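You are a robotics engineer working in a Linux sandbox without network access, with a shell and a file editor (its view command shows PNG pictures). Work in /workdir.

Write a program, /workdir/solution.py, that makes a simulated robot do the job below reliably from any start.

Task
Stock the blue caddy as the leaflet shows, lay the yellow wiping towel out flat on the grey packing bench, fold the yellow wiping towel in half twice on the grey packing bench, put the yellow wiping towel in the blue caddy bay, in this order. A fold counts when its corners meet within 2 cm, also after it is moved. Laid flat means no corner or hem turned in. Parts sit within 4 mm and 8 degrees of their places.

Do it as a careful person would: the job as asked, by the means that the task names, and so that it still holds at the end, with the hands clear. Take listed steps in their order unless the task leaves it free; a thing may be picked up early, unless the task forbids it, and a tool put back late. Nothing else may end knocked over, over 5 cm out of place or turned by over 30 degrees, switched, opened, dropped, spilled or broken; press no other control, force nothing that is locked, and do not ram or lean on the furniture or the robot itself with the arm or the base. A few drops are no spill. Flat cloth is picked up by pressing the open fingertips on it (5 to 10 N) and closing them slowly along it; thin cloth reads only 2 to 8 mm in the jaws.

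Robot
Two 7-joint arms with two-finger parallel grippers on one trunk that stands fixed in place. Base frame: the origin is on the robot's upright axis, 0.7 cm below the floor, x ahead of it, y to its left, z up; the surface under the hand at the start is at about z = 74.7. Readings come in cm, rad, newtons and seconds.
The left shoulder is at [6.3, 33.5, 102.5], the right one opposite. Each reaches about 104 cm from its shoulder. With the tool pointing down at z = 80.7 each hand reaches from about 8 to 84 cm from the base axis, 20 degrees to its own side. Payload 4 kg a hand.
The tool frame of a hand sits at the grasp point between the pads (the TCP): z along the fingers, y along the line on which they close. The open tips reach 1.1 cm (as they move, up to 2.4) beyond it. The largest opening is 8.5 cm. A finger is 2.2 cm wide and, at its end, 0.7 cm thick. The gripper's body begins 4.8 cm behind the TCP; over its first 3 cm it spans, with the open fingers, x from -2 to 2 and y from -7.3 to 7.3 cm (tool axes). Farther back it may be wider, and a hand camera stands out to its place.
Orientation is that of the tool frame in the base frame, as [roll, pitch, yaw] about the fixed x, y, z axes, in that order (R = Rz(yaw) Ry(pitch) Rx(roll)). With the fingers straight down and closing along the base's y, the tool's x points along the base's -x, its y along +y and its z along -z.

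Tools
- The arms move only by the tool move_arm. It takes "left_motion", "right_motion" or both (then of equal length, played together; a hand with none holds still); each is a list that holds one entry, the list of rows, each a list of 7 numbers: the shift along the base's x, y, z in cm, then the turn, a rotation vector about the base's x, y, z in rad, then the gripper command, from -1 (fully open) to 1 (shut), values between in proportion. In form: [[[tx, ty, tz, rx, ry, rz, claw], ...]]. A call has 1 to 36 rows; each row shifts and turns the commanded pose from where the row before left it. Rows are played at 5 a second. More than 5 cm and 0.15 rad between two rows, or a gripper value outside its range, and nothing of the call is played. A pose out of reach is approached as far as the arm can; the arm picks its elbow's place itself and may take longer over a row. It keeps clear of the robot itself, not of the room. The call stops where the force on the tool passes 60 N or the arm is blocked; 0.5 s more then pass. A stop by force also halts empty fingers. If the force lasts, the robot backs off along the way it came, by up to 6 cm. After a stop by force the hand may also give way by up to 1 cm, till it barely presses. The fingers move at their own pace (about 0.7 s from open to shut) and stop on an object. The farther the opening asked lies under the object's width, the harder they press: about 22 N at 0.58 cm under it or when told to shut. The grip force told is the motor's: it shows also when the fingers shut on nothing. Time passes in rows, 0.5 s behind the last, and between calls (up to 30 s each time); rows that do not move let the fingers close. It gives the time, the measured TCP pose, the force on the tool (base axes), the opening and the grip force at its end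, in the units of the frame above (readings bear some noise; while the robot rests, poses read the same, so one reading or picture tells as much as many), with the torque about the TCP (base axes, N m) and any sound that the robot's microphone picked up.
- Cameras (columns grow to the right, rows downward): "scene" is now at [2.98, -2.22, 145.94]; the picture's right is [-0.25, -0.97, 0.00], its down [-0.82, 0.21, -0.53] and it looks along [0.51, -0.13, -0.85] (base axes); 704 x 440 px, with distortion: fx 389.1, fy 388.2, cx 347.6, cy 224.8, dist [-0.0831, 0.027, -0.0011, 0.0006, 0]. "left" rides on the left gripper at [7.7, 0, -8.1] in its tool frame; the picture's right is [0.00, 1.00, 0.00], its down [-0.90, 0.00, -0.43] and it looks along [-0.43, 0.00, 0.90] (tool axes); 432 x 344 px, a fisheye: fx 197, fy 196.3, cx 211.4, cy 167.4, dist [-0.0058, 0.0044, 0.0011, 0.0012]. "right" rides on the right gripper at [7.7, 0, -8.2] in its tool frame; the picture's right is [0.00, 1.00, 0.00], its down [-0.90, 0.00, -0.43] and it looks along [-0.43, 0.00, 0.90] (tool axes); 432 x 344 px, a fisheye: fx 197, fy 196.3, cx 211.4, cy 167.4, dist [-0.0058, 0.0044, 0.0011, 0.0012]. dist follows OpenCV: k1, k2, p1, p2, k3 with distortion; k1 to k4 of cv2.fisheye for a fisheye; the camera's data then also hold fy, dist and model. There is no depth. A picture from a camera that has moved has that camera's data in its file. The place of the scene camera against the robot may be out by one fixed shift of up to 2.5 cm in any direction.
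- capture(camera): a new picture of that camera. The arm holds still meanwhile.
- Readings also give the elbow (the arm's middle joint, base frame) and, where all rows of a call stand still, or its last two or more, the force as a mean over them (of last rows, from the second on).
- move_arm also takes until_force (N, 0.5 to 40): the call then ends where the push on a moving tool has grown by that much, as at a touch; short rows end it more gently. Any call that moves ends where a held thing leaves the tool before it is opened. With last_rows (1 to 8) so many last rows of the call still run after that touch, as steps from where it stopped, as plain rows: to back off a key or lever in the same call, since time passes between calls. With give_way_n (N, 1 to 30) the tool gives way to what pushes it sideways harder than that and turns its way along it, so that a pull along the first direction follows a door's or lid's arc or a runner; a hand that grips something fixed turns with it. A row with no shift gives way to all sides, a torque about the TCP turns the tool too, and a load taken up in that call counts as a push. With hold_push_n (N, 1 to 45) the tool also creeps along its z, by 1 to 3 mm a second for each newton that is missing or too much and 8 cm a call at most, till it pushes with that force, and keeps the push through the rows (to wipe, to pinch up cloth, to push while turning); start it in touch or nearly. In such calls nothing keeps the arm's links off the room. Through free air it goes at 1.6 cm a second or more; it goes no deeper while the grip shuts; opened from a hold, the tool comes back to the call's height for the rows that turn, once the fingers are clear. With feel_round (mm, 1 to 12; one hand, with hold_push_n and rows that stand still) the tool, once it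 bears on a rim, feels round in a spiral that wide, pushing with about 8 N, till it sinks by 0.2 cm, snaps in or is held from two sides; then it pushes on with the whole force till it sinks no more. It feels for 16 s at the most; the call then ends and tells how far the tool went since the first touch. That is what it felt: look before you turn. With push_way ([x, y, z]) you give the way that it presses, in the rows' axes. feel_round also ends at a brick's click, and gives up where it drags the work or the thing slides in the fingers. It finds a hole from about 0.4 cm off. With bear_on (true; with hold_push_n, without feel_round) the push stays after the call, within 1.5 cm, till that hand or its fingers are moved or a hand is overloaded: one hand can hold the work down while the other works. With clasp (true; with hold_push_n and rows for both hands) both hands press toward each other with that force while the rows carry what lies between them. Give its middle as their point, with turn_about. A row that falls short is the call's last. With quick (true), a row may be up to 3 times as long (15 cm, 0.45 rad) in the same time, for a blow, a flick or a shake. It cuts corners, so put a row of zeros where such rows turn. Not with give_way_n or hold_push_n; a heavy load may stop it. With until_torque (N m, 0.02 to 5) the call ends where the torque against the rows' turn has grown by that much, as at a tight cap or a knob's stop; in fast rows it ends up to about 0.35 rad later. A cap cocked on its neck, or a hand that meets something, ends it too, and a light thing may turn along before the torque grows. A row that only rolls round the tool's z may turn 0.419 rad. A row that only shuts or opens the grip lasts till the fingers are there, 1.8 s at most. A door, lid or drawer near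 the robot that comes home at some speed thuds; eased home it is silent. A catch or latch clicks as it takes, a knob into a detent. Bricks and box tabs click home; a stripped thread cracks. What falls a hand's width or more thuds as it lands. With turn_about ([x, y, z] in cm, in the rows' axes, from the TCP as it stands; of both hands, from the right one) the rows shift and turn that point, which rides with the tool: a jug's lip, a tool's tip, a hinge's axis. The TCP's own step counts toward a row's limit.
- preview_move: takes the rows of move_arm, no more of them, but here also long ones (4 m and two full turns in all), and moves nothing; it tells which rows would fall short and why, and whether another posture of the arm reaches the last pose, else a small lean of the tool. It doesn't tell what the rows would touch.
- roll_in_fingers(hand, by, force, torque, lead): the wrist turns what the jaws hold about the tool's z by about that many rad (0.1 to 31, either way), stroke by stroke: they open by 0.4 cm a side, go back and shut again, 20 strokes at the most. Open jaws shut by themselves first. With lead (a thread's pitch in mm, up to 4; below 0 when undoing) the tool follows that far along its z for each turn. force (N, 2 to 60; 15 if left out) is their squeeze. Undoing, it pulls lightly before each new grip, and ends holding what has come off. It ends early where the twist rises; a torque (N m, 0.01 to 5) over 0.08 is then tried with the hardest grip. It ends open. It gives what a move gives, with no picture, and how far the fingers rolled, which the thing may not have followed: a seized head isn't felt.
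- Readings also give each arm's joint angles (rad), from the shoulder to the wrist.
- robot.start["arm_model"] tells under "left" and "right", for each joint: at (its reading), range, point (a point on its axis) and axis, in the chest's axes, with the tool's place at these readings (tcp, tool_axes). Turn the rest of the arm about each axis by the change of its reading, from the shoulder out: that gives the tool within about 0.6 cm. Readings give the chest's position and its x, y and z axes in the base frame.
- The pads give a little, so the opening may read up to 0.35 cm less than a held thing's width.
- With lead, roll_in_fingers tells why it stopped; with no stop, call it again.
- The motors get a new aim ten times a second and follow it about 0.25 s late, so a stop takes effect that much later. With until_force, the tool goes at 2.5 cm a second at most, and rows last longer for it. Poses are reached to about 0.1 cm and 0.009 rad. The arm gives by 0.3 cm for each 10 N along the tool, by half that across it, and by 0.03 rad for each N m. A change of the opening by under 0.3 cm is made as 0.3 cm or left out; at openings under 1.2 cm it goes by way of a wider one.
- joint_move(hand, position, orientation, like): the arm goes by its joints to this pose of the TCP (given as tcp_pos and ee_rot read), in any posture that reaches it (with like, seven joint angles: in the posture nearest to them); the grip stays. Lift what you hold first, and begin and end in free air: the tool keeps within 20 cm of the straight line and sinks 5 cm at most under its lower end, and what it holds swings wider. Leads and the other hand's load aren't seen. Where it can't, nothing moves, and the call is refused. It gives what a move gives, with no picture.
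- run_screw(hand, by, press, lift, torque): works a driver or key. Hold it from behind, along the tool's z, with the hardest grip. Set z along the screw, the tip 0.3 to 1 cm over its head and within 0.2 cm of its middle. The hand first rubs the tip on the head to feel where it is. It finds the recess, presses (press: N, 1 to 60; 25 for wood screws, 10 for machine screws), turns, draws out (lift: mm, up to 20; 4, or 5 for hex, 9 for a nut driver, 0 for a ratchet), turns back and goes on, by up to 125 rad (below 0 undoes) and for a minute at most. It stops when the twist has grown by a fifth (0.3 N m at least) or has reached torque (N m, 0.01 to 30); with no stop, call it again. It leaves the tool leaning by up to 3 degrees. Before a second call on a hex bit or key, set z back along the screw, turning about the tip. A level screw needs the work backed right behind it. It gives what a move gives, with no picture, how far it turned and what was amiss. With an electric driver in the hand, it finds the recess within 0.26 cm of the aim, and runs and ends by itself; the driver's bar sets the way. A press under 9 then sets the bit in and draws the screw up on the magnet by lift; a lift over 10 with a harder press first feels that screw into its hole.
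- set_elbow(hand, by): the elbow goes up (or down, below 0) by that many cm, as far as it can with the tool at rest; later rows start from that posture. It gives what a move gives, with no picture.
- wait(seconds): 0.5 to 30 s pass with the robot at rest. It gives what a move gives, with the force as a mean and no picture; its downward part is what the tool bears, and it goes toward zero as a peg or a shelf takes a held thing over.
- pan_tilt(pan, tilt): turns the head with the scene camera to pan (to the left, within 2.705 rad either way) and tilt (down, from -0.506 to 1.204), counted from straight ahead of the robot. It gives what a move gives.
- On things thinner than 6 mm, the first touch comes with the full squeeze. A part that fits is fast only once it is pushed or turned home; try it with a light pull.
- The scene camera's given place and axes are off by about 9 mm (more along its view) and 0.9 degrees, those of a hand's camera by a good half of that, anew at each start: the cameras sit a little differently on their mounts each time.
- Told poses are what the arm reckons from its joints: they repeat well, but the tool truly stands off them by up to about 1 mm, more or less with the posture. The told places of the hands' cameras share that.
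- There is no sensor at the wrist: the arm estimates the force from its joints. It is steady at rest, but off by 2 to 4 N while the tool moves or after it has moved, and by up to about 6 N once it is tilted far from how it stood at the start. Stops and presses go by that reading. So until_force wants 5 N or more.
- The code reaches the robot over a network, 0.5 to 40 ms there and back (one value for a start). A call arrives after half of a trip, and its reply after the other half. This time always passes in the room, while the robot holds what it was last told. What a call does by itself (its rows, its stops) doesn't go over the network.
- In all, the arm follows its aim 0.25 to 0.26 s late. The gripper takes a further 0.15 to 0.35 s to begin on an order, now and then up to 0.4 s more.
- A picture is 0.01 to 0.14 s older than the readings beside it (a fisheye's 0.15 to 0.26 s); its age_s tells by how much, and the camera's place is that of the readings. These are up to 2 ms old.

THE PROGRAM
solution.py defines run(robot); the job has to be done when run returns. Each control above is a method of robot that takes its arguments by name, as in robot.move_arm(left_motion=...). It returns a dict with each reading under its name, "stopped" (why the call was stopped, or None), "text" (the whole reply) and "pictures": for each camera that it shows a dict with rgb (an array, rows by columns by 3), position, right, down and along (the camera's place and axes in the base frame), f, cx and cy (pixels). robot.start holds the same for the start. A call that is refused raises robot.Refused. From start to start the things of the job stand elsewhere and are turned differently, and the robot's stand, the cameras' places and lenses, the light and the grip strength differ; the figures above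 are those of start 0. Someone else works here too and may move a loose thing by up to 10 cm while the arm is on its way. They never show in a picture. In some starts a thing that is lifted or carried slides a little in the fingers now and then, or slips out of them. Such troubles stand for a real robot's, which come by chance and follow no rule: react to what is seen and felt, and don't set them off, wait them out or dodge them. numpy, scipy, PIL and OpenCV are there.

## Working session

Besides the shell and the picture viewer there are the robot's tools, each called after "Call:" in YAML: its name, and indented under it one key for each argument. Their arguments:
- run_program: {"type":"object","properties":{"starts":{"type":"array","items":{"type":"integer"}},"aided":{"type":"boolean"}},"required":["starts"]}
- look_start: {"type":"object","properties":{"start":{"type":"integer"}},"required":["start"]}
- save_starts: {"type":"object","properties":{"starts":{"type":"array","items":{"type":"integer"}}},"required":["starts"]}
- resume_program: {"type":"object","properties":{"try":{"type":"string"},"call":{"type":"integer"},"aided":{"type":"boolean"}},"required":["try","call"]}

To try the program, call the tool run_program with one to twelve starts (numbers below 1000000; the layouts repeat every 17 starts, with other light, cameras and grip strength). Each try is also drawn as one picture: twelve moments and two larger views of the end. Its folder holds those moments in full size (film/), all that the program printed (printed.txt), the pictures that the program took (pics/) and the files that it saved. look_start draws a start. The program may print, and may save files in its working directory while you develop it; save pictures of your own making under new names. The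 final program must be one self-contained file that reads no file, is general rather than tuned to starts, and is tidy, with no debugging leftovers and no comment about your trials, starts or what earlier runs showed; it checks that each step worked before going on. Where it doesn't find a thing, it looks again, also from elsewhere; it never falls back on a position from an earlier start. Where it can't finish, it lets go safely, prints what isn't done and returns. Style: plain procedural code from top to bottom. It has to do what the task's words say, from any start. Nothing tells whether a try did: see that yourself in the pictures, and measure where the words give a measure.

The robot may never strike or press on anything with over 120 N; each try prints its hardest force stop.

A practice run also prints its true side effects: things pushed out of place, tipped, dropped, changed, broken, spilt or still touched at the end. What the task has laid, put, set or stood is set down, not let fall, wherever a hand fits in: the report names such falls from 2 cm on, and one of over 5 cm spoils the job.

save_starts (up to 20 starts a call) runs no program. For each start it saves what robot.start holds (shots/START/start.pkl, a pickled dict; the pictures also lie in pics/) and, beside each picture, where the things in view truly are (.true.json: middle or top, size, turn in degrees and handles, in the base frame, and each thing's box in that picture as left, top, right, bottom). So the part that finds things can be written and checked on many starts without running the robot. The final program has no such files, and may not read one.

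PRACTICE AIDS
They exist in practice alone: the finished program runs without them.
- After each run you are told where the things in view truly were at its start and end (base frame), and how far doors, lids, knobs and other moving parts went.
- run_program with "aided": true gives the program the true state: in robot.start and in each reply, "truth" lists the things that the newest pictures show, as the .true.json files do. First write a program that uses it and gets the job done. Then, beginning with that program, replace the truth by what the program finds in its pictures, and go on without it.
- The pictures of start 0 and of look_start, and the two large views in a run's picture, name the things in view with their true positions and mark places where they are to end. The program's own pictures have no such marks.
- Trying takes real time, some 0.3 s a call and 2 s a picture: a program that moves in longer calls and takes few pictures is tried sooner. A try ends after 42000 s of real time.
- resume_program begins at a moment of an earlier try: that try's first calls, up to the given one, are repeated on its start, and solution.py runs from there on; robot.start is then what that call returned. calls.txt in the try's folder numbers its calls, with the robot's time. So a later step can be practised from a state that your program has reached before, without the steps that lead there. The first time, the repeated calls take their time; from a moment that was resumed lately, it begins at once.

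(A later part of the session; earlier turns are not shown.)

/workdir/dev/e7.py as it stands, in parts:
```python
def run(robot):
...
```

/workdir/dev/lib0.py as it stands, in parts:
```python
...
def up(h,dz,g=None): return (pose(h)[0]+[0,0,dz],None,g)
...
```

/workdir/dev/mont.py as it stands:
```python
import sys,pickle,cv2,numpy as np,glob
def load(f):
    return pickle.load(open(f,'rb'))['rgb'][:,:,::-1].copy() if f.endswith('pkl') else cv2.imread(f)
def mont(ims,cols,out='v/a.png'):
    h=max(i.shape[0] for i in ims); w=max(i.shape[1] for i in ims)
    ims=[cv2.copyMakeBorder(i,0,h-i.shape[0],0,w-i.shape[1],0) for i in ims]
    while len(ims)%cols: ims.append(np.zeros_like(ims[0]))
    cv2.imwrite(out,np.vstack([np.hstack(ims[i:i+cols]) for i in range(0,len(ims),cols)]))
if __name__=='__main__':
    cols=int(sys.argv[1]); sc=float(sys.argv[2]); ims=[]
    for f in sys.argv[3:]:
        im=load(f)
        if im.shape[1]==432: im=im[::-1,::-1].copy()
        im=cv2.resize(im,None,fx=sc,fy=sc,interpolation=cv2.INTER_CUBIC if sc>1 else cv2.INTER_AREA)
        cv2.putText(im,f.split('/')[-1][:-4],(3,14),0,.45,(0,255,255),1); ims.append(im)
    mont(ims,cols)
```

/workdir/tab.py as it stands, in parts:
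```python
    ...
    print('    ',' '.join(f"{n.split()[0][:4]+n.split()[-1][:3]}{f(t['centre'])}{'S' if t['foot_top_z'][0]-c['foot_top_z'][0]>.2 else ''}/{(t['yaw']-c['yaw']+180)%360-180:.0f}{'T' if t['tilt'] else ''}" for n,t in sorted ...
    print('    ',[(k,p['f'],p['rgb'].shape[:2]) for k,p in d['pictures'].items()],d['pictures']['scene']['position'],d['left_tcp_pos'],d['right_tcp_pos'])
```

```bash
cd /workdir; mkdir -p src; cat > src/p1_head.py <<'E'
"""Stock the call-out caddy, then lay out, fold and stow the yellow towel.

Lengths are in cm, angles in rad unless a name says degrees.  All planning is
done in the bench frame, which is measured anew at every start: its origin is
on the bench top under the caddy's middle, x runs from the bay to the holes,
y to the left and z up.
"""
import itertools

import cv2
import numpy as np
from scipy.spatial.transform import Rotation

HANDS = ("left", "right")
UP = np.array([0.0, 0.0, 1.0])
WIDEST = 8.5

# What has been measured so far; filled in by run().
S = {}


class Trouble(Exception):
    """A step did not work out."""


# ---------------------------------------------------------------- geometry

def vec(*values):
    return np.array(values, float)


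def length(v):
    return np.sqrt(np.sum(np.square(v), -1))


def unit(v):
    v = np.asarray(v)
    return v / (length(v)[..., None] + 1e-9)


def turn(rotation_vector):
    return cv2.Rodrigues(np.asarray(rotation_vector, float))[0]


def turn_of(matrix):
    return Rotation.from_matrix(matrix).as_rotvec()


def yawed(angle):
    return turn(UP * angle)


def wrapped(angle):
    return (angle + np.pi) % (2 * np.pi) - np.pi


def heading(v):
    return np.arctan2(v[1], v[0])


def tool_down(yaw_degrees, lean_degrees=0.0):
    """Tool orientation with level jaws.  At yaw 0 the camera is on the -x side;
    a positive lean tips the wrist toward the camera's side."""
    lean = turn([0.0, -np.radians(lean_degrees), 0.0])
    return yawed(np.radians(yaw_degrees)) @ lean @ np.diag([-1.0, 1.0, -1.0])


def grid(*axes):
    return np.stack(np.meshgrid(*axes, indexing="ij"), -1).astype(float)


def to_base(p):
    return S["origin"] + p @ S["axes"].T


def to_bench(p):
    return (np.asarray(p, float) - S["origin"]) @ S["axes"]


E
cat > src/p3_cam.py <<'E'
# ----------------------------------------------------------------- cameras

def make_view(camera, picture):
    """A picture with its colours scaled to the grey of the room, and its lens."""
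    rgb = picture["rgb"].astype(np.float32) + 4.0
    view = {key: picture[key] for key in ("f", "fy", "cx", "cy")}
    view.update(camera=camera, dist=[float(k) for k in picture["dist"]],
                told_position=np.array(picture["position"], float),
                told_axes=np.array([picture[key] for key in ("right", "down", "along")], float))
    view["clear"] = unobstructed(view, rgb.shape[:2])
    pixels = cv2.blur(rgb, (5, 5))[view["clear"] > 0][::7]
    grey = np.ones(3)
    for limit in (0.25, 0.15):
        scaled = pixels / grey
        plain = pixels[np.ptp(scaled, axis=1) < limit * scaled.max(1)]
        if len(plain) > 50:
            grey = np.median(plain[plain[:, 1] >= np.percentile(plain[:, 1], 40)], 0)
    view["rgb"] = rgb / grey.astype(np.float32)
    return view


def look(camera):
    return make_view(camera, S["robot"].capture(camera=camera)["pictures"][camera])


def camera_pose(view):
    """Place and axes (rows) in the bench frame, corrected for the camera's mount."""
    mount = S["mount"][view["camera"]]
    position = view["told_position"] + mount[:3] @ view["told_axes"]
    return to_bench(position), turn(mount[3:]) @ view["told_axes"] @ S["axes"]


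def project(view, points):
    position, axes = camera_pose(view)
    points = np.asarray(points)
    kind = np.float32 if points.dtype == np.float32 else float
    c = (points - position.astype(kind)) @ axes.T.astype(kind)
    x, y, z = c[..., 0], c[..., 1], c[..., 2]
    k = view["dist"]
    if view["camera"] == "scene":
        z = np.maximum(z, 1.0)
        x, y = x / z, y / z
        r2 = x * x + y * y
        scale = 1 + r2 * (k[0] + r2 * (k[1] + r2 * k[4]))
        x, y = (x * scale + 2 * k[2] * x * y + k[3] * (r2 + 2 * x * x),
                y * scale + 2 * k[3] * x * y + k[2] * (r2 + 2 * y * y))
    else:
        r = np.sqrt(x * x + y * y) + 1e-6
        t = np.arctan2(r, z)
        t2 = t * t
        scale = t * (1 + t2 * (k[0] + t2 * (k[1] + t2 * (k[2] + t2 * k[3])))) / r
        x, y = x * scale, y * scale
    return np.stack([view["cx"] + view["f"] * x, view["cy"] + view["fy"] * y], -1)


def sample(image, pixels):
    """Bilinear values of an image at an array of pixel positions; 0 outside it."""
    flat = pixels.reshape(-1, 2).astype(np.float32)
    padded = np.zeros((len(flat) // 1024 * 1024 + 1024, 2), np.float32)
    padded[:len(flat)] = np.clip(flat, -9, 9999)
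    values = cv2.remap(image, padded.reshape(-1, 1024, 2), None, cv2.INTER_LINEAR)
    values = values.reshape((-1,) + image.shape[2:])[:len(flat)]
    return values.reshape(pixels.shape[:-1] + image.shape[2:])


def unobstructed(view, shape):
    """1 where the picture shows neither the lens's rim nor one of the hands."""
    clear = np.zeros(shape, np.uint8)
    clear[3:-3, 3:-3] = 1
    if view["camera"] != "scene":
        rows, columns = np.indices(shape)
        clear[np.hypot(columns - view["cx"], rows - view["cy"]) > 207] = 0
    position, axes = camera_pose(view)
    for hand in HANDS:
        p, R = pose(hand)
        blocks = hand_blocks(opening(hand))
        for block in blocks[:FINGER_BLOCKS] if hand == view["camera"] else blocks:
            corners = p + block @ R.T
            if np.min(unit(corners - position) @ axes[2]) > -0.3:
                pixels = project(view, (corners[:, None] + corners[None]).reshape(-1, 3) / 2)
                cv2.fillConvexPoly(clear, cv2.convexHull(np.clip(pixels, -3000, 3000).astype(np.int32)), 0)
    return cv2.erode(clear, np.ones((7, 7), np.uint8)).astype(np.float32)


def in_sight(view, pixels):
    return sample(view["clear"], pixels) > 0.9


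def project_edges(view, points, tangents):
    """Pixels of points on edges, and the unit normals of the edges in the picture."""
    pixels = project(view, points)
    along = unit(project(view, points + 0.05 * tangents) - pixels)
    return pixels, np.stack([along[..., 1], -along[..., 0]], -1)


def edge_offsets(view, pixels, normals, reach):
    """How far along each normal the nearest strong edge lies, and its strength."""
    steps = np.arange(-reach - 1.5, reach + 1.6, 0.5)
    line = pixels[:, None] + steps[:, None] * normals[:, None]
    side = normals[:, None, ::-1] * [1, -1]
    profile = np.sqrt(sum(sample(view["rgb"], line + k * side) for k in (-1, 0, 1)) / 3)
    slope = length(profile[:, 4:] - profile[:, :-4])
    steps = steps[2:-2]
    peak = (slope[:, 1:-1] >= slope[:, :-2]) & (slope[:, 1:-1] > slope[:, 2:])
    merit = peak * np.sqrt(slope[:, 1:-1]) * np.exp(-0.5 * (steps[1:-1] / reach) ** 2)
    rows, best = np.arange(len(pixels)), merit.argmax(1) + 1
    before, at, after = slope[rows, best - 1], slope[rows, best], slope[rows, best + 1]
    shift = np.clip((before - after) / (2 * (before - 2 * at + after) - 1e-9), -0.5, 0.5)
    return steps[best] + 0.5 * shift, at * peak[rows, best - 1]


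def fit_edges(views, edges, spread, reaches):
    """Fit parameters, starting from zero, so that a model's edges lie on the pictures'.

    edges(parameters, view) gives pixels, normals and which of them can be seen;
    spread is how far each parameter is expected to be from zero.  Returns the
    parameters, their standard errors and the share of edge points that matched.
    """
    spread = np.asarray(spread, float)
    x = np.zeros(len(spread))
    for reach in reaches:
        slopes, offsets, strengths = [], [], []
        for view in views:
            pixels, normals, seen = edges(x * spread, view)
            seen = seen & in_sight(view, pixels)
            moved = [edges((x + 0.01 * e) * spread, view)[0] for e in np.eye(len(x))]
            slopes.append(np.sum((np.array(moved) - pixels) * normals, -1).T[seen] / 0.01)
            offset, strength = edge_offsets(view, pixels[seen], normals[seen], reach)
            offsets.append(offset)
            strengths.append(np.clip(strength / 0.08, 0, 1) ** 2)
        slope, offset, strength = np.vstack(slopes), np.hstack(offsets), np.hstack(strengths)
        step = np.zeros(len(x))
        for scale in reach * vec(1.0, 0.6, 0.4, 0.25, 0.2):
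            weight = strength / (1 + ((offset - slope @ step) / scale) ** 2) ** 2
            information = slope.T @ (weight[:, None] * slope) + np.eye(len(x))
            step = np.linalg.solve(information, slope.T @ (weight * offset) - x)
        x += step
    matched = np.sum((np.abs(offset - slope @ step) < 0.7) & (strength > 0.1)) / (len(offset) + 5)
    return x * spread, np.sqrt(np.diag(np.linalg.inv(information))) * spread, matched


E
cat > src/p2_arm.py <<'E'
# -------------------------------------------------------------------- arms

FINGER_BLOCKS = 9


def prism(half_width, outline, middle=0.0):
    """Corners of a block with the given (y, z) outline, in tool axes."""
    return np.array([(middle + s * half_width, y, z) for s in (-1, 1) for y, z in outline])


def oblong(half_width, low, high):
    return [(-half_width, low), (half_width, low), (half_width, high), (-half_width, high)]


def tip_reach(width):
    """How far the fingertips reach beyond the TCP at an opening."""
    return np.sqrt(5.715 ** 2 - (width / 2 - 0.6) ** 2) - 3.3


def hand_blocks(width):
    """The hand as convex blocks; the first FINGER_BLOCKS show in its own camera."""
    w, tip = width / 2, tip_reach(width)
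    knuckle = (6.3 + 0.28 * w - 0.025 * w * w, -6.6 - 0.72 * w)
    blocks = []
    for s in (-1, 1):
        for half_width, outline in (
                (1.1, [(w, tip), (w + 0.75, tip), (w + 1.3, tip - 1.2), (w + 1.3, tip - 4.5), (w, tip - 4.5)]),
                (1.4, [(w + 0.3, tip - 4.1), (w + 3.1, tip - 4.7), (w + 3.2, tip - 5.8), (w + 0.3, tip - 5.6)]),
                (1.5, [(w + 1.9, tip - 5.2), (w + 3.2, tip - 4.9), knuckle, (3.6, -9.0)]),
                (2.0, [(w + 0.1, tip - 4.4), (w + 1.4, tip - 4.6), (2.2, -8.2), (0.5, -7.8)])):
            blocks.append(prism(half_width, [(s * y, z) for y, z in outline]))
    blocks.append(prism(1.9, [(-2.2, -5.2), (2.2, -5.2), (4.2, -8.6), (3.8, -11.0), (-3.8, -11.0), (-4.2, -8.6)]))
    blocks.append(prism(1.7, oblong(1.6, -12.0, -8.2), 8.4))
    blocks.append(prism(1.8, oblong(1.2, -13.2, -10.8), 5.3))
    blocks.append(prism(1.3, oblong(1.8, -12.8, -8.8), -4.4))
    blocks.append(prism(2.5, oblong(4.8, -18.0, -14.2), 6.0))
    ring = [(np.cos(a), np.sin(a)) for a in np.arange(10) * np.pi / 5]
    for radius, low, high in ((3.9, -16.0, -10.6), (4.2, -26.0, -16.0), (6.0, -36.0, -26.0)):
        blocks.append(np.array([(radius * x, radius * y, z) for z in (low, high) for x, y in ring]))
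    return blocks


def pose(hand):
    reading = S["reading"]
    R = Rotation.from_euler("xyz", reading[hand + "_ee_rot"]).as_matrix()
    return to_bench(reading[hand + "_tcp_pos"]), S["axes"].T @ R


def opening(hand):
    return S["reading"][hand + "_grip_width"]


E
cat > dev/off.py <<'E'
# offline helpers: load the solution's parts and old exploration pictures
import sys,glob,pickle,os,time,json
sys.path[:0]=['/workdir','/workdir/dev']
exec(compile(''.join(open(f).read() for f in sorted(glob.glob('/workdir/src/p*.py'))),'/workdir/build.py','exec'))
open('/workdir/build.py','w').write(''.join(open(f).read() for f in sorted(glob.glob('/workdir/src/p*.py'))))
from mont import mont
from tab import truth as start_truth
np.set_printoptions(precision=2,suppress=True,linewidth=170)
def true_frame(st):
    c=start_truth(st)['blue call-out caddy']
    S.update(origin=vec(*c['centre'][:2],c['foot_top_z'][0]),axes=yawed(np.radians(c['yaw']+90)),mount={k:np.zeros(6) for k in ('left','right','scene')})
def old_view(f):
    p=pickle.load(open(f,'rb')); r={}
    for h in HANDS:
        r[h+'_tcp_pos']=p['tool'][h][0]; r[h+'_ee_rot']=Rotation.from_matrix(p['tool'][h][1]).as_euler('xyz'); r[h+'_grip_width']=p['width'][h]
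    S['reading']=r
    return make_view(p['cam'],p)
def bgr(view,k=1,mask=True):
    im=np.clip(view['rgb'][:,:,::-1]*150,0,255).astype('u1')
    im=cv2.resize(im,None,fx=k,fy=k,interpolation=cv2.INTER_CUBIC)
    if mask: cv2.drawContours(im,cv2.findContours(cv2.resize(view['clear'].astype('u1'),None,fx=k,fy=k,interpolation=0),cv2.RETR_LIST,2)[0],-1,(0,160,0),1)
    return im
def dots(im,px,k=1,c=(255,0,255),r=0):
    for u in np.reshape(px,(-1,2)):
        if np.abs(u).max()<5000: cv2.circle(im,tuple(np.round((u+.5)*k-.5).astype(int).tolist()),r,c,-1)
E
cat > t.py <<'E'
exec(open('dev/off.py').read())
true_frame(8); fs=sorted(glob.glob('runs/007_start8/s0*')); ims=[]
for i in (1,3):
    v=old_view(fs[i]); k=30
    g=grid(np.arange(18,3,-1/k),np.arange(12,-12,-1/k),[3.5])[:,:,0]
    im=np.clip(sample(v['rgb'],project(v,g))[:,:,::-1]*190,0,255).astype('u1')
    dots(im,grid(np.arange(0,24)*k,np.arange(0,15)*k),r=1); ims.append(im)
ims+= [bgr(v,1.3),bgr(old_view(glob.glob('runs/004*/s004*')[0]),1.3)]
mont(ims,2)
E
python3 t.py
```

```text
(no output)
```

View /workdir/v/a.png

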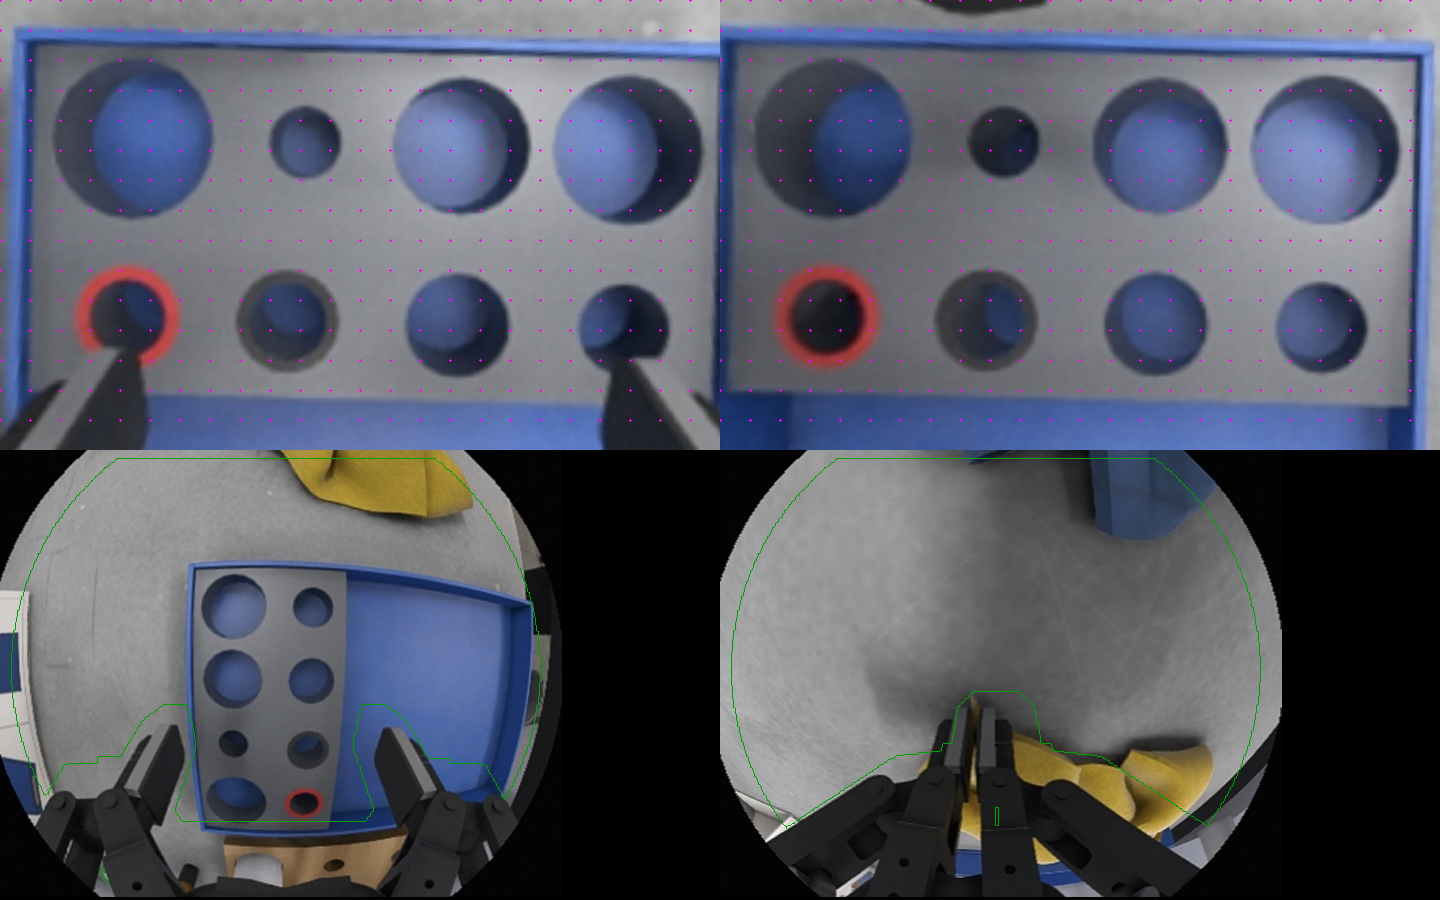

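```bash
cd /workdir; cat > t.py <<'E'
exec(open('dev/off.py').read())
C0=np.array([(13,7.8,2.6),(13,2.3,1.2),(13,-2.7,2.2),(13,-8,2.45),(7.4,7.8,1.7),(7.4,2.6,1.7),(7.4,-2.7,1.7),(7.4,-8,1.5),(7.4,7.8,1.3)])
sts=(0,1,8,16,14); V=[]; F={}
for j,st in enumerate(sts):
    true_frame(st); F[j]=(S['origin'],S['axes'])
    fs=sorted(glob.glob(f'runs/00[27]_start{st}/s0*'))
    for i,f in enumerate(fs):
        if i<8-(st!=14) or (st!=14 and i in(13,14,19,20)): v=old_view(f); v['j']=j; V.append(v)
def model(g):
    C=C0+g[:27].reshape(9,3); z=3.3+g[27]; a=np.arange(24)*np.pi/12; P=[];T=[]
    for x,y,r in C:
        P.append(np.c_[x+r*np.cos(a),y+r*np.sin(a),a*0+z]); T.append(np.c_[-np.sin(a),np.cos(a),a*0])
    s=np.linspace(-1,1,20); P.append(np.c_[5+g[28]+0*s,s*10,z+0*s]); T.append(np.tile([0,1,0],(20,1)))
    return np.vstack(P),np.vstack(T)
def edges(x,v):
    j=v['j']; y=x[29+10*j:39+10*j]
    key=(x[:29].tobytes(),y.tobytes())
    if v.get('key')==key: return v['val']
    S['origin']=F[j][0]+F[j][1]@y[:3]; S['axes']=F[j][1]@yawed(y[3]); S['mount']['left']=y[4:]
    P,T=model(x); c=camera_pose(v)[0]; s=np.linspace(-.9,.9,20)
    for ax,h,o in ((0,16.5,11.1),(1,11.1,16.5)):
        for sg in (-1,1):
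            p=np.zeros((20,3)); p[:,ax]=sg*h; p[:,1-ax]=s*o; p[:,2]=3.6 if v.setdefault(('in',ax,sg),c[ax]*sg<h) else 0
            P=np.vstack([P,p]); T=np.vstack([T,np.tile(np.eye(3)[1-ax],(20,1))])
    out=(*project_edges(v,P,T),np.ones(len(P),bool)); v['key']=key; v['val']=out
    return out
sp=np.r_[[.3]*29,np.tile([.1,.1,.1,.02,.5,.5,.5,.02,.02,.02],5)]
x,sd,m=fit_edges(V,edges,sp,(8,6,4,3,2,2,1.5))
print(m);print(C0+x[:27].reshape(9,3),3.3+x[27],5+x[28]); np.set_printoptions(precision=3);print(x[29:].reshape(5,10)); print(sd[29:39],sd[:3],sd[27])
pickle.dump({st:x[29+10*j:39+10*j] for j,st in enumerate(sts)},open('dev/cal.pkl','wb'))
ims=[]
for v in (V[1],V[25],V[-3]):
    im=bgr(v,2); dots(im,edges(x,v)[0],2); ims.append(im[100:600,170:690])
mont(ims,3)
E
time python3 t.py
```

```text
0.8921853494418107
[[13.45  7.36  2.47]
 [13.45  1.98  1.08]
 [13.45 -2.92  2.1 ]
 [13.44 -8.11  2.3 ]
 [ 7.85  7.41  1.14]
 [ 7.85  2.4   1.58]
 [ 7.85 -2.91  1.6 ]
 [ 7.85 -8.11  1.39]
 [ 7.85  7.41  1.14]] 3.365470546565009 5.453740558846088
[[-0.365  0.204 -0.23  -0.    -0.199  0.205 -0.658  0.    -0.007  0.004]
 [-0.264  0.172 -0.294  0.007 -0.108  0.002  0.778  0.005  0.001  0.002]
 [-0.188  0.154 -0.258 -0.006 -0.324 -0.291  1.471  0.004 -0.001  0.017]
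 [-0.322  0.205 -0.283 -0.002 -0.32  -0.399  0.557  0.002 -0.001 -0.002]
 [-0.279  0.289 -0.094  0.01  -0.672 -0.491 -0.677  0.005  0.002 -0.003]]
[0.01  0.014 0.016 0.001 0.016 0.021 0.012 0.001 0.001 0.001] [0.011 0.015 0.005] 0.011907422380334563
real	0m7.229s
user	0m7.987s
sys	0m0.202s
```

View /workdir/v/a.png

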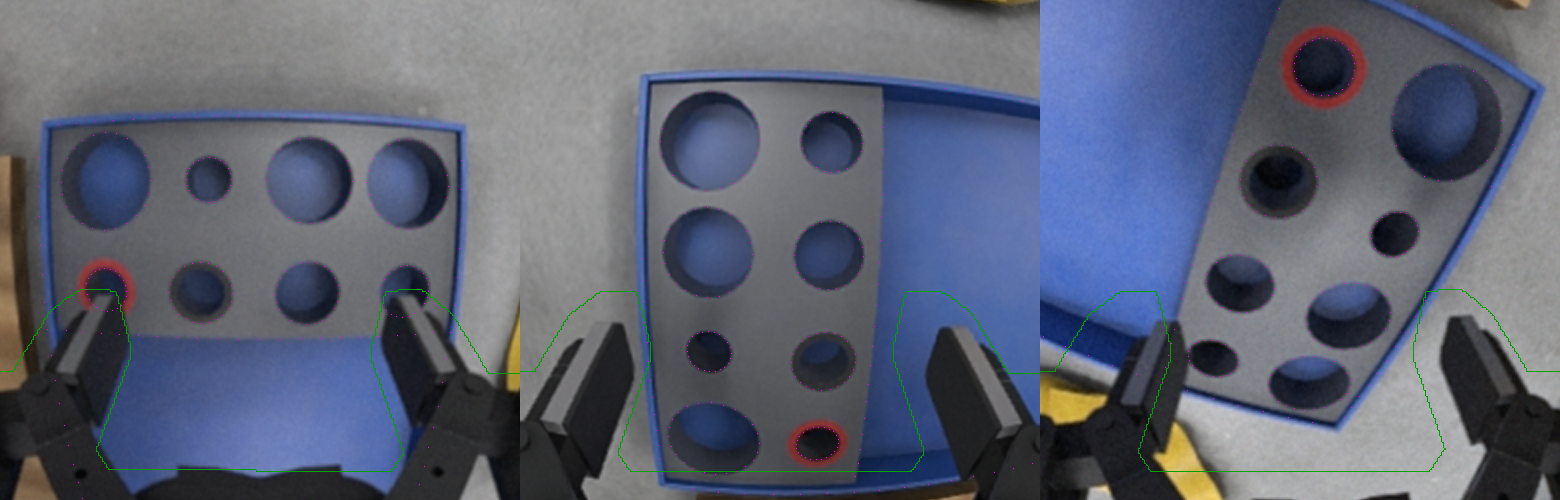

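```bash
cd /workdir; sed -i 's/^C0=.*/C0=np.array([(13.1,7.55,2.5),(13.1,2.2,1.1),(13.1,-2.7,2.1),(13.1,-7.9,2.3),(7.5,7.6,1.62),(7.5,2.6,1.6),(7.5,-2.7,1.6),(7.5,-7.9,1.4),(7.5,7.6,1.15)])/; s/3\.3+/3.1+/g; s/5+g\[28\]/5.1+g[28]/; s/5+x\[28\]/5.1+x[28]/' t.py
python3 - <<'E'
s=open('t.py').read()
s=s.replace("    j=v['j']; y=x[29+10*j:39+10*j]","    j=v['j']; y=x[29+10*j:39+10*j]+X0[j]")
s=s.replace("def model(g)","X0=[np.r_[0,0,0,c[3:]] for c in pickle.load(open('dev/cal.pkl','rb')).values()]\ndef model(g)")
s=s.replace("(8,6,4,3,2,2,1.5)","(3,2,2,1.5,1.5,1.5)").replace("x[29:].reshape(5,10)","x[29:].reshape(5,10)+X0").replace("st:x[29+10*j:39+10*j]","st:x[29+10*j:39+10*j]+X0[j]")
s=s[:s.index('ims=[]')]+'''
for v in V[:22]:
    def e2(y,v):
        z=x.copy(); z[29+10*v['j']:32+10*v['j']]+=y; return edges(z,v)
    print(fit_edges([v],e2,[.3]*3,(2,1.5))[0].round(2),end=' ')
'''
open('t.py','w').write(s)
E
time python3 t.py; cp t.py dev/fit_caddy_geometry.py
```

```text
0.878623326959847
[[13.2   7.55  2.47]
 [13.2   2.18  1.08]
 [13.2  -2.71  2.1 ]
 [13.19 -7.89  2.3 ]
 [ 7.62  7.61  1.61]
 [ 7.61  2.6   1.57]
 [ 7.61 -2.7   1.6 ]
 [ 7.61 -7.9   1.39]
 [ 7.62  7.6   1.14]] 3.1375374440617634 5.217851601701601
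[[-0.128  0.004  0.031 -0.    -0.188  0.248 -0.646 -0.001 -0.007  0.004]
 [-0.025 -0.026 -0.036  0.006 -0.091  0.036  0.787  0.004  0.002  0.002]
 [ 0.048 -0.05  -0.005 -0.006 -0.315 -0.264  1.481  0.003 -0.001  0.017]
 [-0.089  0.    -0.016 -0.002 -0.302 -0.356  0.562  0.001 -0.    -0.002]
 [-0.061  0.069 -0.014  0.009 -0.653 -0.598 -0.531  0.008  0.004 -0.003]]
[0.009 0.012 0.017 0.001 0.015 0.02  0.012 0.001 0.001 0.001] [0.01  0.012 0.005] 0.011888106506147703
[-0.01  0.05 -0.06] [-0.    0.01 -0.01] [-0.   -0.    0.01] [-0.01  0.    0.05] [ 0.01 -0.01 -0.  ] [-0.01  0.   -0.03] [ 0.04 -0.04  0.04] [-0.01 -0.02  0.  ] [ 0.04  0.03 -0.09] [ 0.01  0.03 -0.01] [ 0.   -0.    0.01] [-0.    0.04 -0.02] [-0.    0.01 -0.03] [ 0.03 -0.    0.02] [0.01 0.01 0.  ] [-0.    0.01  0.01] [-0.01 -0.02 -0.02] [-0.01 -0.02  0.  ] [-0.   -0.02 -0.02] [ 0.01  0.03 -0.06] [-0.01  0.01  0.01] [ 0.01 -0.03  0.01] 
real	0m6.187s
user	0m7.008s
sys	0m0.081s
```

```bash
cd /workdir; python3 - <<'E'
s=open('src/p1_head.py').read()
s=s.replace('''# What has been measured''','''# The caddy in its own axes: half size, heights, and where the insert begins.
CADDY_HALF = (16.5, 11.1)
CADDY_FLOOR, INSERT_TOP, CADDY_RIM, INSERT_FRONT = 0.5, 3.13, 3.6, 5.17
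STAND_HALF, STAND_TOP = (15.5, 7.2), 1.9

# The leaflet's steps in order: each part and its hole (x, y, radius seen from above).
HOLES = {
    "hydrometer": (13.15, 2.19, 1.08),
    "water bottle": (13.15, 7.55, 2.47),
    "grease tub": (13.15, -7.9, 2.3),
    "soda bottle": (13.15, -2.7, 2.1),
    "minus adapter": (7.56, 2.6, 1.58),
    "plus adapter": (7.56, 7.6, 1.14),
    "fuse tube": (7.56, -7.9, 1.39),
    "brush": (7.56, -2.7, 1.6),
}

# All parts are round: (height, radius, colour of the face that ends there), from the foot up.
PROFILES = {
    "hydrometer": [(0, 1.0, "white"), (4.6, 1.0, "white"), (5.8, 1.0, "green"), (7.0, 1.0, "yellow"),
                   (8.2, 1.0, "red"), (10.0, 1.0, "white"), (10.0, 1.15, "red"), (12.1, 1.8, "red"),
                   (13.6, 1.45, "red"), (14.4, 0, "red")],
    "water bottle": [(0, 2.4, "white"), (10.1, 2.4, "white"), (11.7, 1.25, "white"), (13.5, 1.25, "blue"),
                     (13.5, 0, "blue")],
    "grease tub": [(0, 2.2, "green"), (5.4, 2.25, "green"), (5.4, 0, "green")],
    "soda bottle": [(0, 2.0, "yellow"), (8.3, 2.0, "yellow"), (9.9, 1.2, "yellow"), (11.5, 1.2, "black"),
                    (11.5, 0, "black")],
    "minus adapter": [(0, 1.1, "black"), (3.0, 1.1, "black"), (3.0, 0.9, "black"), (4.8, 0.8, "brass"),
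                      (4.8, 0, "brass")],
    "plus adapter": [(0, 1.1, "red"), (3.0, 1.1, "red"), (3.0, 0.95, "red"), (4.8, 0.85, "brass"),
                     (4.8, 0, "brass")],
    "fuse tube": [(0, 1.27, "orange"), (6.7, 1.35, "orange"), (6.7, 0, "orange")],
    "brush": [(0, 1.5, "steel"), (4.2, 1.5, "steel"), (4.2, 1.38, "steel"), (7.8, 1.38, "steel"),
              (8.6, 1.0, "steel"), (8.6, 0, "steel")],
}

# What has been measured''')
open('src/p1_head.py','w').write(s)
E
cat > src/p5_items.py <<'E'
# ------------------------------------------------------- finding the parts

def part_shape(name):
    """Heights and radii of a part's rims, its faces' outward normals and their colours."""
    z, r = np.array([(0, 0)] + [row[:2] for row in PROFILES[name]], float).T
    return z, r, unit(np.stack([np.diff(z), -np.diff(r)], -1)), [row[2] for row in PROFILES[name]]


def part_height(name):
    return PROFILES[name][-1][0]


def seen_from(view, foot, axis):
    """The camera's distance from and height along a part's axis, and axes that face it."""
    sight = camera_pose(view)[0].astype(foot.dtype) - foot
    height = np.sum(sight * axis, -1, keepdims=True)
    toward = unit(sight - height * axis)
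    return np.sum(sight * toward, -1, keepdims=True), height, np.stack([toward, np.cross(axis, toward), axis], -2)


def on_part(name, foot, sight, z, r, cos, sin):
    """Points on a part's surface, and whether the part itself leaves them in sight."""
    away, height, axes = sight
    x, y = np.broadcast_arrays(r * cos + 0 * away, r * sin)
    seen = np.ones(x.shape, bool)
    for rim_z, rim_r, _ in PROFILES[name][:-1]:
        t = (rim_z - z) / (height - z + 1e-5)
        seen &= (t < 0.002) | (t > 1) | ((x + t * (away - x)) ** 2 + (y - t * y) ** 2 > (rim_r - 0.02) ** 2)
    local = np.stack([x, y, z + 0 * x], -1).astype(foot.dtype)
    return foot[..., None, :] + local @ axes, seen


def part_edges(name, foot, axis, view, fine=True):
    """The outline and creases of a part (or of many poses of it) in a picture."""
    z, r, normal, colour = part_shape(name)
    sight = away, height, axes = seen_from(view, foot, axis)
    rims, sides = [], []
    for k in range(1, len(z) - 1):
        crease = colour[k] != colour[k - 1] or normal[k] @ normal[k - 1] < 0.8
        count = (16 if r[k] < 1.6 else 24) if fine else 8
        rims += [(z[k], r[k], (i + 0.5) * 2 * np.pi / count, *normal[k - 1], *normal[k], crease) for i in range(count)]
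        count = int(np.ceil((z[k + 1] - z[k]) / (0.5 if fine else 2.0)))
        rise = (np.arange(count) + 0.5) / max(count, 1)
        sides += [(z[k] + t * (z[k + 1] - z[k]), r[k] + t * (r[k + 1] - r[k]), normal[k, 1] / normal[k, 0], sign)
                  for t in rise for sign in (-1, 1)]
    rim_z, rim_r, angle, out1, up1, out2, up2, crease = np.array(rims, foot.dtype).T
    side_z, side_r, slope, sign = np.array(sides, foot.dtype).T
    lower = out1 * (away * np.cos(angle) - rim_r) + up1 * (height - rim_z) > 0
    upper = out2 * (away * np.cos(angle) - rim_r) + up2 * (height - rim_z) > 0
    graze = np.clip((side_r - slope * (height - side_z)) / (away + 1e-5), -1, 1)
    cos = np.concatenate([np.cos(angle) + 0 * away, graze], -1)
    sin = np.concatenate([np.sin(angle) + 0 * away, sign * np.sqrt(1 - graze ** 2)], -1)
    points, seen = on_part(name, foot, sight, np.r_[rim_z, side_z], np.r_[rim_r, side_r], cos, sin)
    seen &= np.concatenate([(lower ^ upper) | (lower & (crease > 0)), np.abs(graze) < 0.97], -1)
    round_, taper = np.r_[0 * angle + 1, 0 * slope], np.r_[0 * angle, -slope]
    tangents = np.stack([taper * cos - round_ * sin, taper * sin + round_ * cos, 1 - round_ + 0 * cos], -1) @ axes
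    return (*project_edges(view, points, tangents), seen, points)


def part_patches(name, foot, axis, view):
    """Pixels on a part's faces, the colour due at each, and which can be seen."""
    z, r, normal, colour = part_shape(name)
    sight = away, height, _ = seen_from(view, foot, axis)
    rows = [(z[k] + t * (z[k + 1] - z[k]), r[k] + t * (r[k + 1] - r[k]), angle, *normal[k], k)
            for k in range(len(colour)) if np.hypot(z[k + 1] - z[k], r[k + 1] - r[k]) > 0.5
            for t, angle in ((0.3, -0.7), (0.3, 0.7), (0.7, -0.6), (0.7, 0.6))]
    z, r, angle, out, up, face = np.array(rows, foot.dtype).T
    points, seen = on_part(name, foot, sight, z, r, np.cos(angle), np.sin(angle))
    seen &= out * (away * np.cos(angle) - r) + up * (height - z) > 0.2 * np.hypot(away, height - z)
    return project(view, points), [colour[int(k)] for k in face], seen, points


E
cat >> dev/off.py <<'E'
NAMES={'hydrometer':'bulb hydrometer','water bottle':'top-up water bottle','grease tub':'terminal grease tub','soda bottle':'soda wash bottle','minus adapter':'minus post adapter','plus adapter':'plus post adapter','fuse tube':'spare fuse tube','brush':'terminal brush'}
def cal_frame(st):
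    true_frame(st); y=pickle.load(open('/workdir/dev/cal.pkl','rb'))[st]
    S['origin']=S['origin']+S['axes']@y[:3]; S['axes']=S['axes']@yawed(y[3]); S['mount']['left']=y[4:]
def true_feet(st):
    T=start_truth(st); return {n:to_bench([*T[m]['centre'][:2],T[m]['foot_top_z'][0]]) for n,m in NAMES.items()}
E
cat > t.py <<'E'
exec(open('dev/off.py').read())
V=[];F={};FT={}
for st in (0,1,8,16):
    cal_frame(st); F[st]={k:S[k] for k in ('origin','axes','mount')}; FT[st]=true_feet(st)
    for f in sorted(glob.glob(f'runs/007_start{st}/s0*'))[7:]: v=old_view(f); v['j']=st; V.append(v)
def free(name,v,P):
    c=camera_pose(v)[0]; ray=P[:,None]+unit(c-P)[:,None]*np.arange(.3,18,.5)[:,None]; ok=np.ones(len(P),bool)
    for n,f in FT[v['j']].items():
        if n!=name: ok&=~((length(ray[...,:2]-f[:2])<max(r[1] for r in PROFILES[n])+.3)&(ray[...,2]<f[2]+part_height(n)+.3)).any(1)
    ok&=~((np.abs(ray[...,:2]-[-.5,21.5])<STAND_HALF).all(-1)&(ray[...,2]<2.1)).any(1)
    ok&=~((np.abs(ray[...,:2])<CADDY_HALF).all(-1)&(ray[...,2]<3.8)).any(1)
    return ok
import copy
P0=copy.deepcopy(PROFILES); col={}
for name in PROFILES:
    n=len(P0[name])-1; js=list(F)
    cnt=[int(np.ceil(d/.5)) for d in np.diff([r[0] for r in P0[name]])]
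    def edges(x,v):
        S.update(F[v['j']]); j=js.index(v['j'])
        pr=[[z+x[2*k]*(k>0),r+x[2*k+1],c] for k,(z,r,c) in enumerate(P0[name][:-1])]+[list(P0[name][-1])]
        for k in range(1,n+1):
            if P0[name][k][0]==P0[name][k-1][0]: pr[k][0]=pr[k-1][0]
        PROFILES[name]=pr; it=iter(cnt); ce=np.ceil; np.ceil=lambda a:next(it)
        px,nr,seen,P=part_edges(name,FT[v['j']][name]+np.r_[x[2*n+2*j:2*n+2*j+2],0],UP,v); np.ceil=ce
        if name not in v: v[name]=free(name,v,P)
        return px,nr,seen&v[name]
    x,sd,m=fit_edges(V,edges,[.2]*(2*n)+[.1]*8,(3,2,1.5,1.5))
    print(name,round(m,2),[(round(float(z),2),round(float(r),2)) for z,r,c in PROFILES[name]],x[2*n:])
    for v in V:
        S.update(F[v['j']]); px,cs,seen,P=part_patches(name,FT[v['j']][name],UP,v); seen&=free(name,v,P)&in_sight(v,px)
        for c,s,val in zip(cs,seen,sample(cv2.blur(v['rgb'],(3,3)),px)):
            if s: col.setdefault((c,name),[]).append([v['j'],*val])
for v in V:
    S.update(F[v['j']])
    for c,P in (('wood',grid([-8.,0,8],[15.5,21.5],[1.9])),('bay',grid([-10.,-5,0],[-5,5],[.5])),('insert',grid([10.3],[-5,0,5],[3.1])),('bench',grid([24.,30],[-5,0],[0]))):
        px=project(v,P.reshape(-1,3))
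        for s,val in zip(in_sight(v,px),sample(v['rgb'],px)):
            if s: col.setdefault((c,''),[]).append([v['j'],*val])
for k,a in sorted(col.items()):
    a=np.array(a); f=np.c_[a[:,1:3]/a[:,1:].sum(1,keepdims=True),a[:,1:].max(1)]
    print(k,np.median(f,0),np.percentile(f,[15,85],0).T.ravel())
E
time python3 t.py
```

```text
hydrometer 0.79 [(0.0, 1.05), (4.65, 0.95), (5.77, 0.97), (7.02, 0.93), (8.17, 0.99), (10.1, 1.07), (10.1, 1.1), (11.88, 1.84), (13.8, 1.38), (14.4, 0.0)] [-0.1  -0.06  0.02  0.03  0.04 -0.   -0.02 -0.04]
water bottle 0.83 [(0.0, 2.41), (10.26, 2.43), (11.82, 1.14), (13.39, 1.17), (13.39, 0.0)] [-0.08  0.13  0.   -0.    0.03 -0.04 -0.01 -0.  ]
grease tub 0.79 [(0.0, 2.02), (5.31, 2.2), (5.31, 0.0)] [-0.16  0.06 -0.02  0.01  0.13 -0.03 -0.03 -0.07]
soda bottle 0.8 [(0.0, 1.87), (8.1, 1.96), (9.83, 1.09), (11.37, 1.16), (11.37, 0.0)] [-0.2   0.08  0.02  0.01  0.03 -0.09 -0.06 -0.02]
minus adapter 0.67 [(0.0, 0.9), (2.96, 1.04), (2.96, 0.88), (4.74, 0.79), (4.74, 0.0)] [-0.18 -0.11  0.02  0.    0.14 -0.05 -0.02 -0.03]
plus adapter 0.63 [(0.0, 0.92), (2.97, 1.07), (2.97, 0.88), (4.77, 0.81), (4.77, 0.0)] [-0.13  0.14 -0.04 -0.04  0.01  0.01 -0.01 -0.06]
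fuse tube 0.72 [(0.0, 1.12), (6.62, 1.31), (6.62, 0.0)] [-0.11  0.15  0.02 -0.11  0.04 -0.05 -0.05 -0.1 ]
brush 0.67 [(0.0, 1.41), (4.01, 1.48), (4.01, 1.4), (7.99, 1.31), (8.6, 1.02), (8.6, 0.0)] [-0.1   0.11 -0.02 -0.07  0.08 -0.06 -0.03  0.01]
('bay', '') [0.23 0.3  1.14] [0.21 0.25 0.3  0.31 0.91 1.34]
('bench', '') [0.34 0.34 1.01] [0.34 0.34 0.34 0.34 0.96 1.08]
('black', 'minus adapter') [0.35 0.33 0.22] [0.34 0.42 0.33 0.34 0.17 0.33]
('black', 'soda bottle') [0.34 0.33 0.3 ] [0.33 0.36 0.33 0.34 0.24 0.4 ]
('blue', 'water bottle') [0.18 0.3  0.96] [0.17 0.2  0.3  0.3  0.81 1.25]
('brass', 'minus adapter') [0.48 0.36 0.65] [0.45 0.52 0.35 0.38 0.51 0.81]
('brass', 'plus adapter') [0.49 0.37 0.77] [0.47 0.55 0.34 0.38 0.57 1.22]
('green', 'grease tub') [0.28 0.47 0.54] [0.25 0.32 0.41 0.49 0.41 0.87]
('green', 'hydrometer') [0.3  0.43 0.62] [0.25 0.35 0.39 0.46 0.52 0.77]
('insert', '') [0.33 0.33 0.72] [0.33 0.33 0.33 0.34 0.59 0.87]
('orange', 'fuse tube') [0.55 0.3  0.89] [0.52 0.58 0.3  0.31 0.57 1.3 ]
('red', 'hydrometer') [0.57 0.24 0.83] [0.53 0.59 0.23 0.27 0.64 1.03]
('red', 'plus adapter') [0.64 0.2  0.65] [0.55 0.69 0.18 0.24 0.54 0.74]
('steel', 'brush') [0.34 0.33 0.72] [0.33 0.36 0.33 0.34 0.5  0.91]
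('white', 'hydrometer') [0.34 0.34 0.91] [0.33 0.38 0.33 0.34 0.69 1.07]
('white', 'water bottle') [0.33 0.33 1.16] [0.33 0.35 0.33 0.34 0.84 1.45]
('wood', '') [0.42 0.34 0.92] [0.29 0.43 0.3  0.34 0.74 1.17]
('yellow', 'hydrometer') [0.46 0.39 1.01] [0.43 0.48 0.37 0.4  0.85 1.15]
('yellow', 'soda bottle') [0.47 0.4  1.03] [0.36 0.48 0.34 0.41 0.81 1.22]
real	0m21.075s
user	0m21.628s
sys	0m0.143s
```

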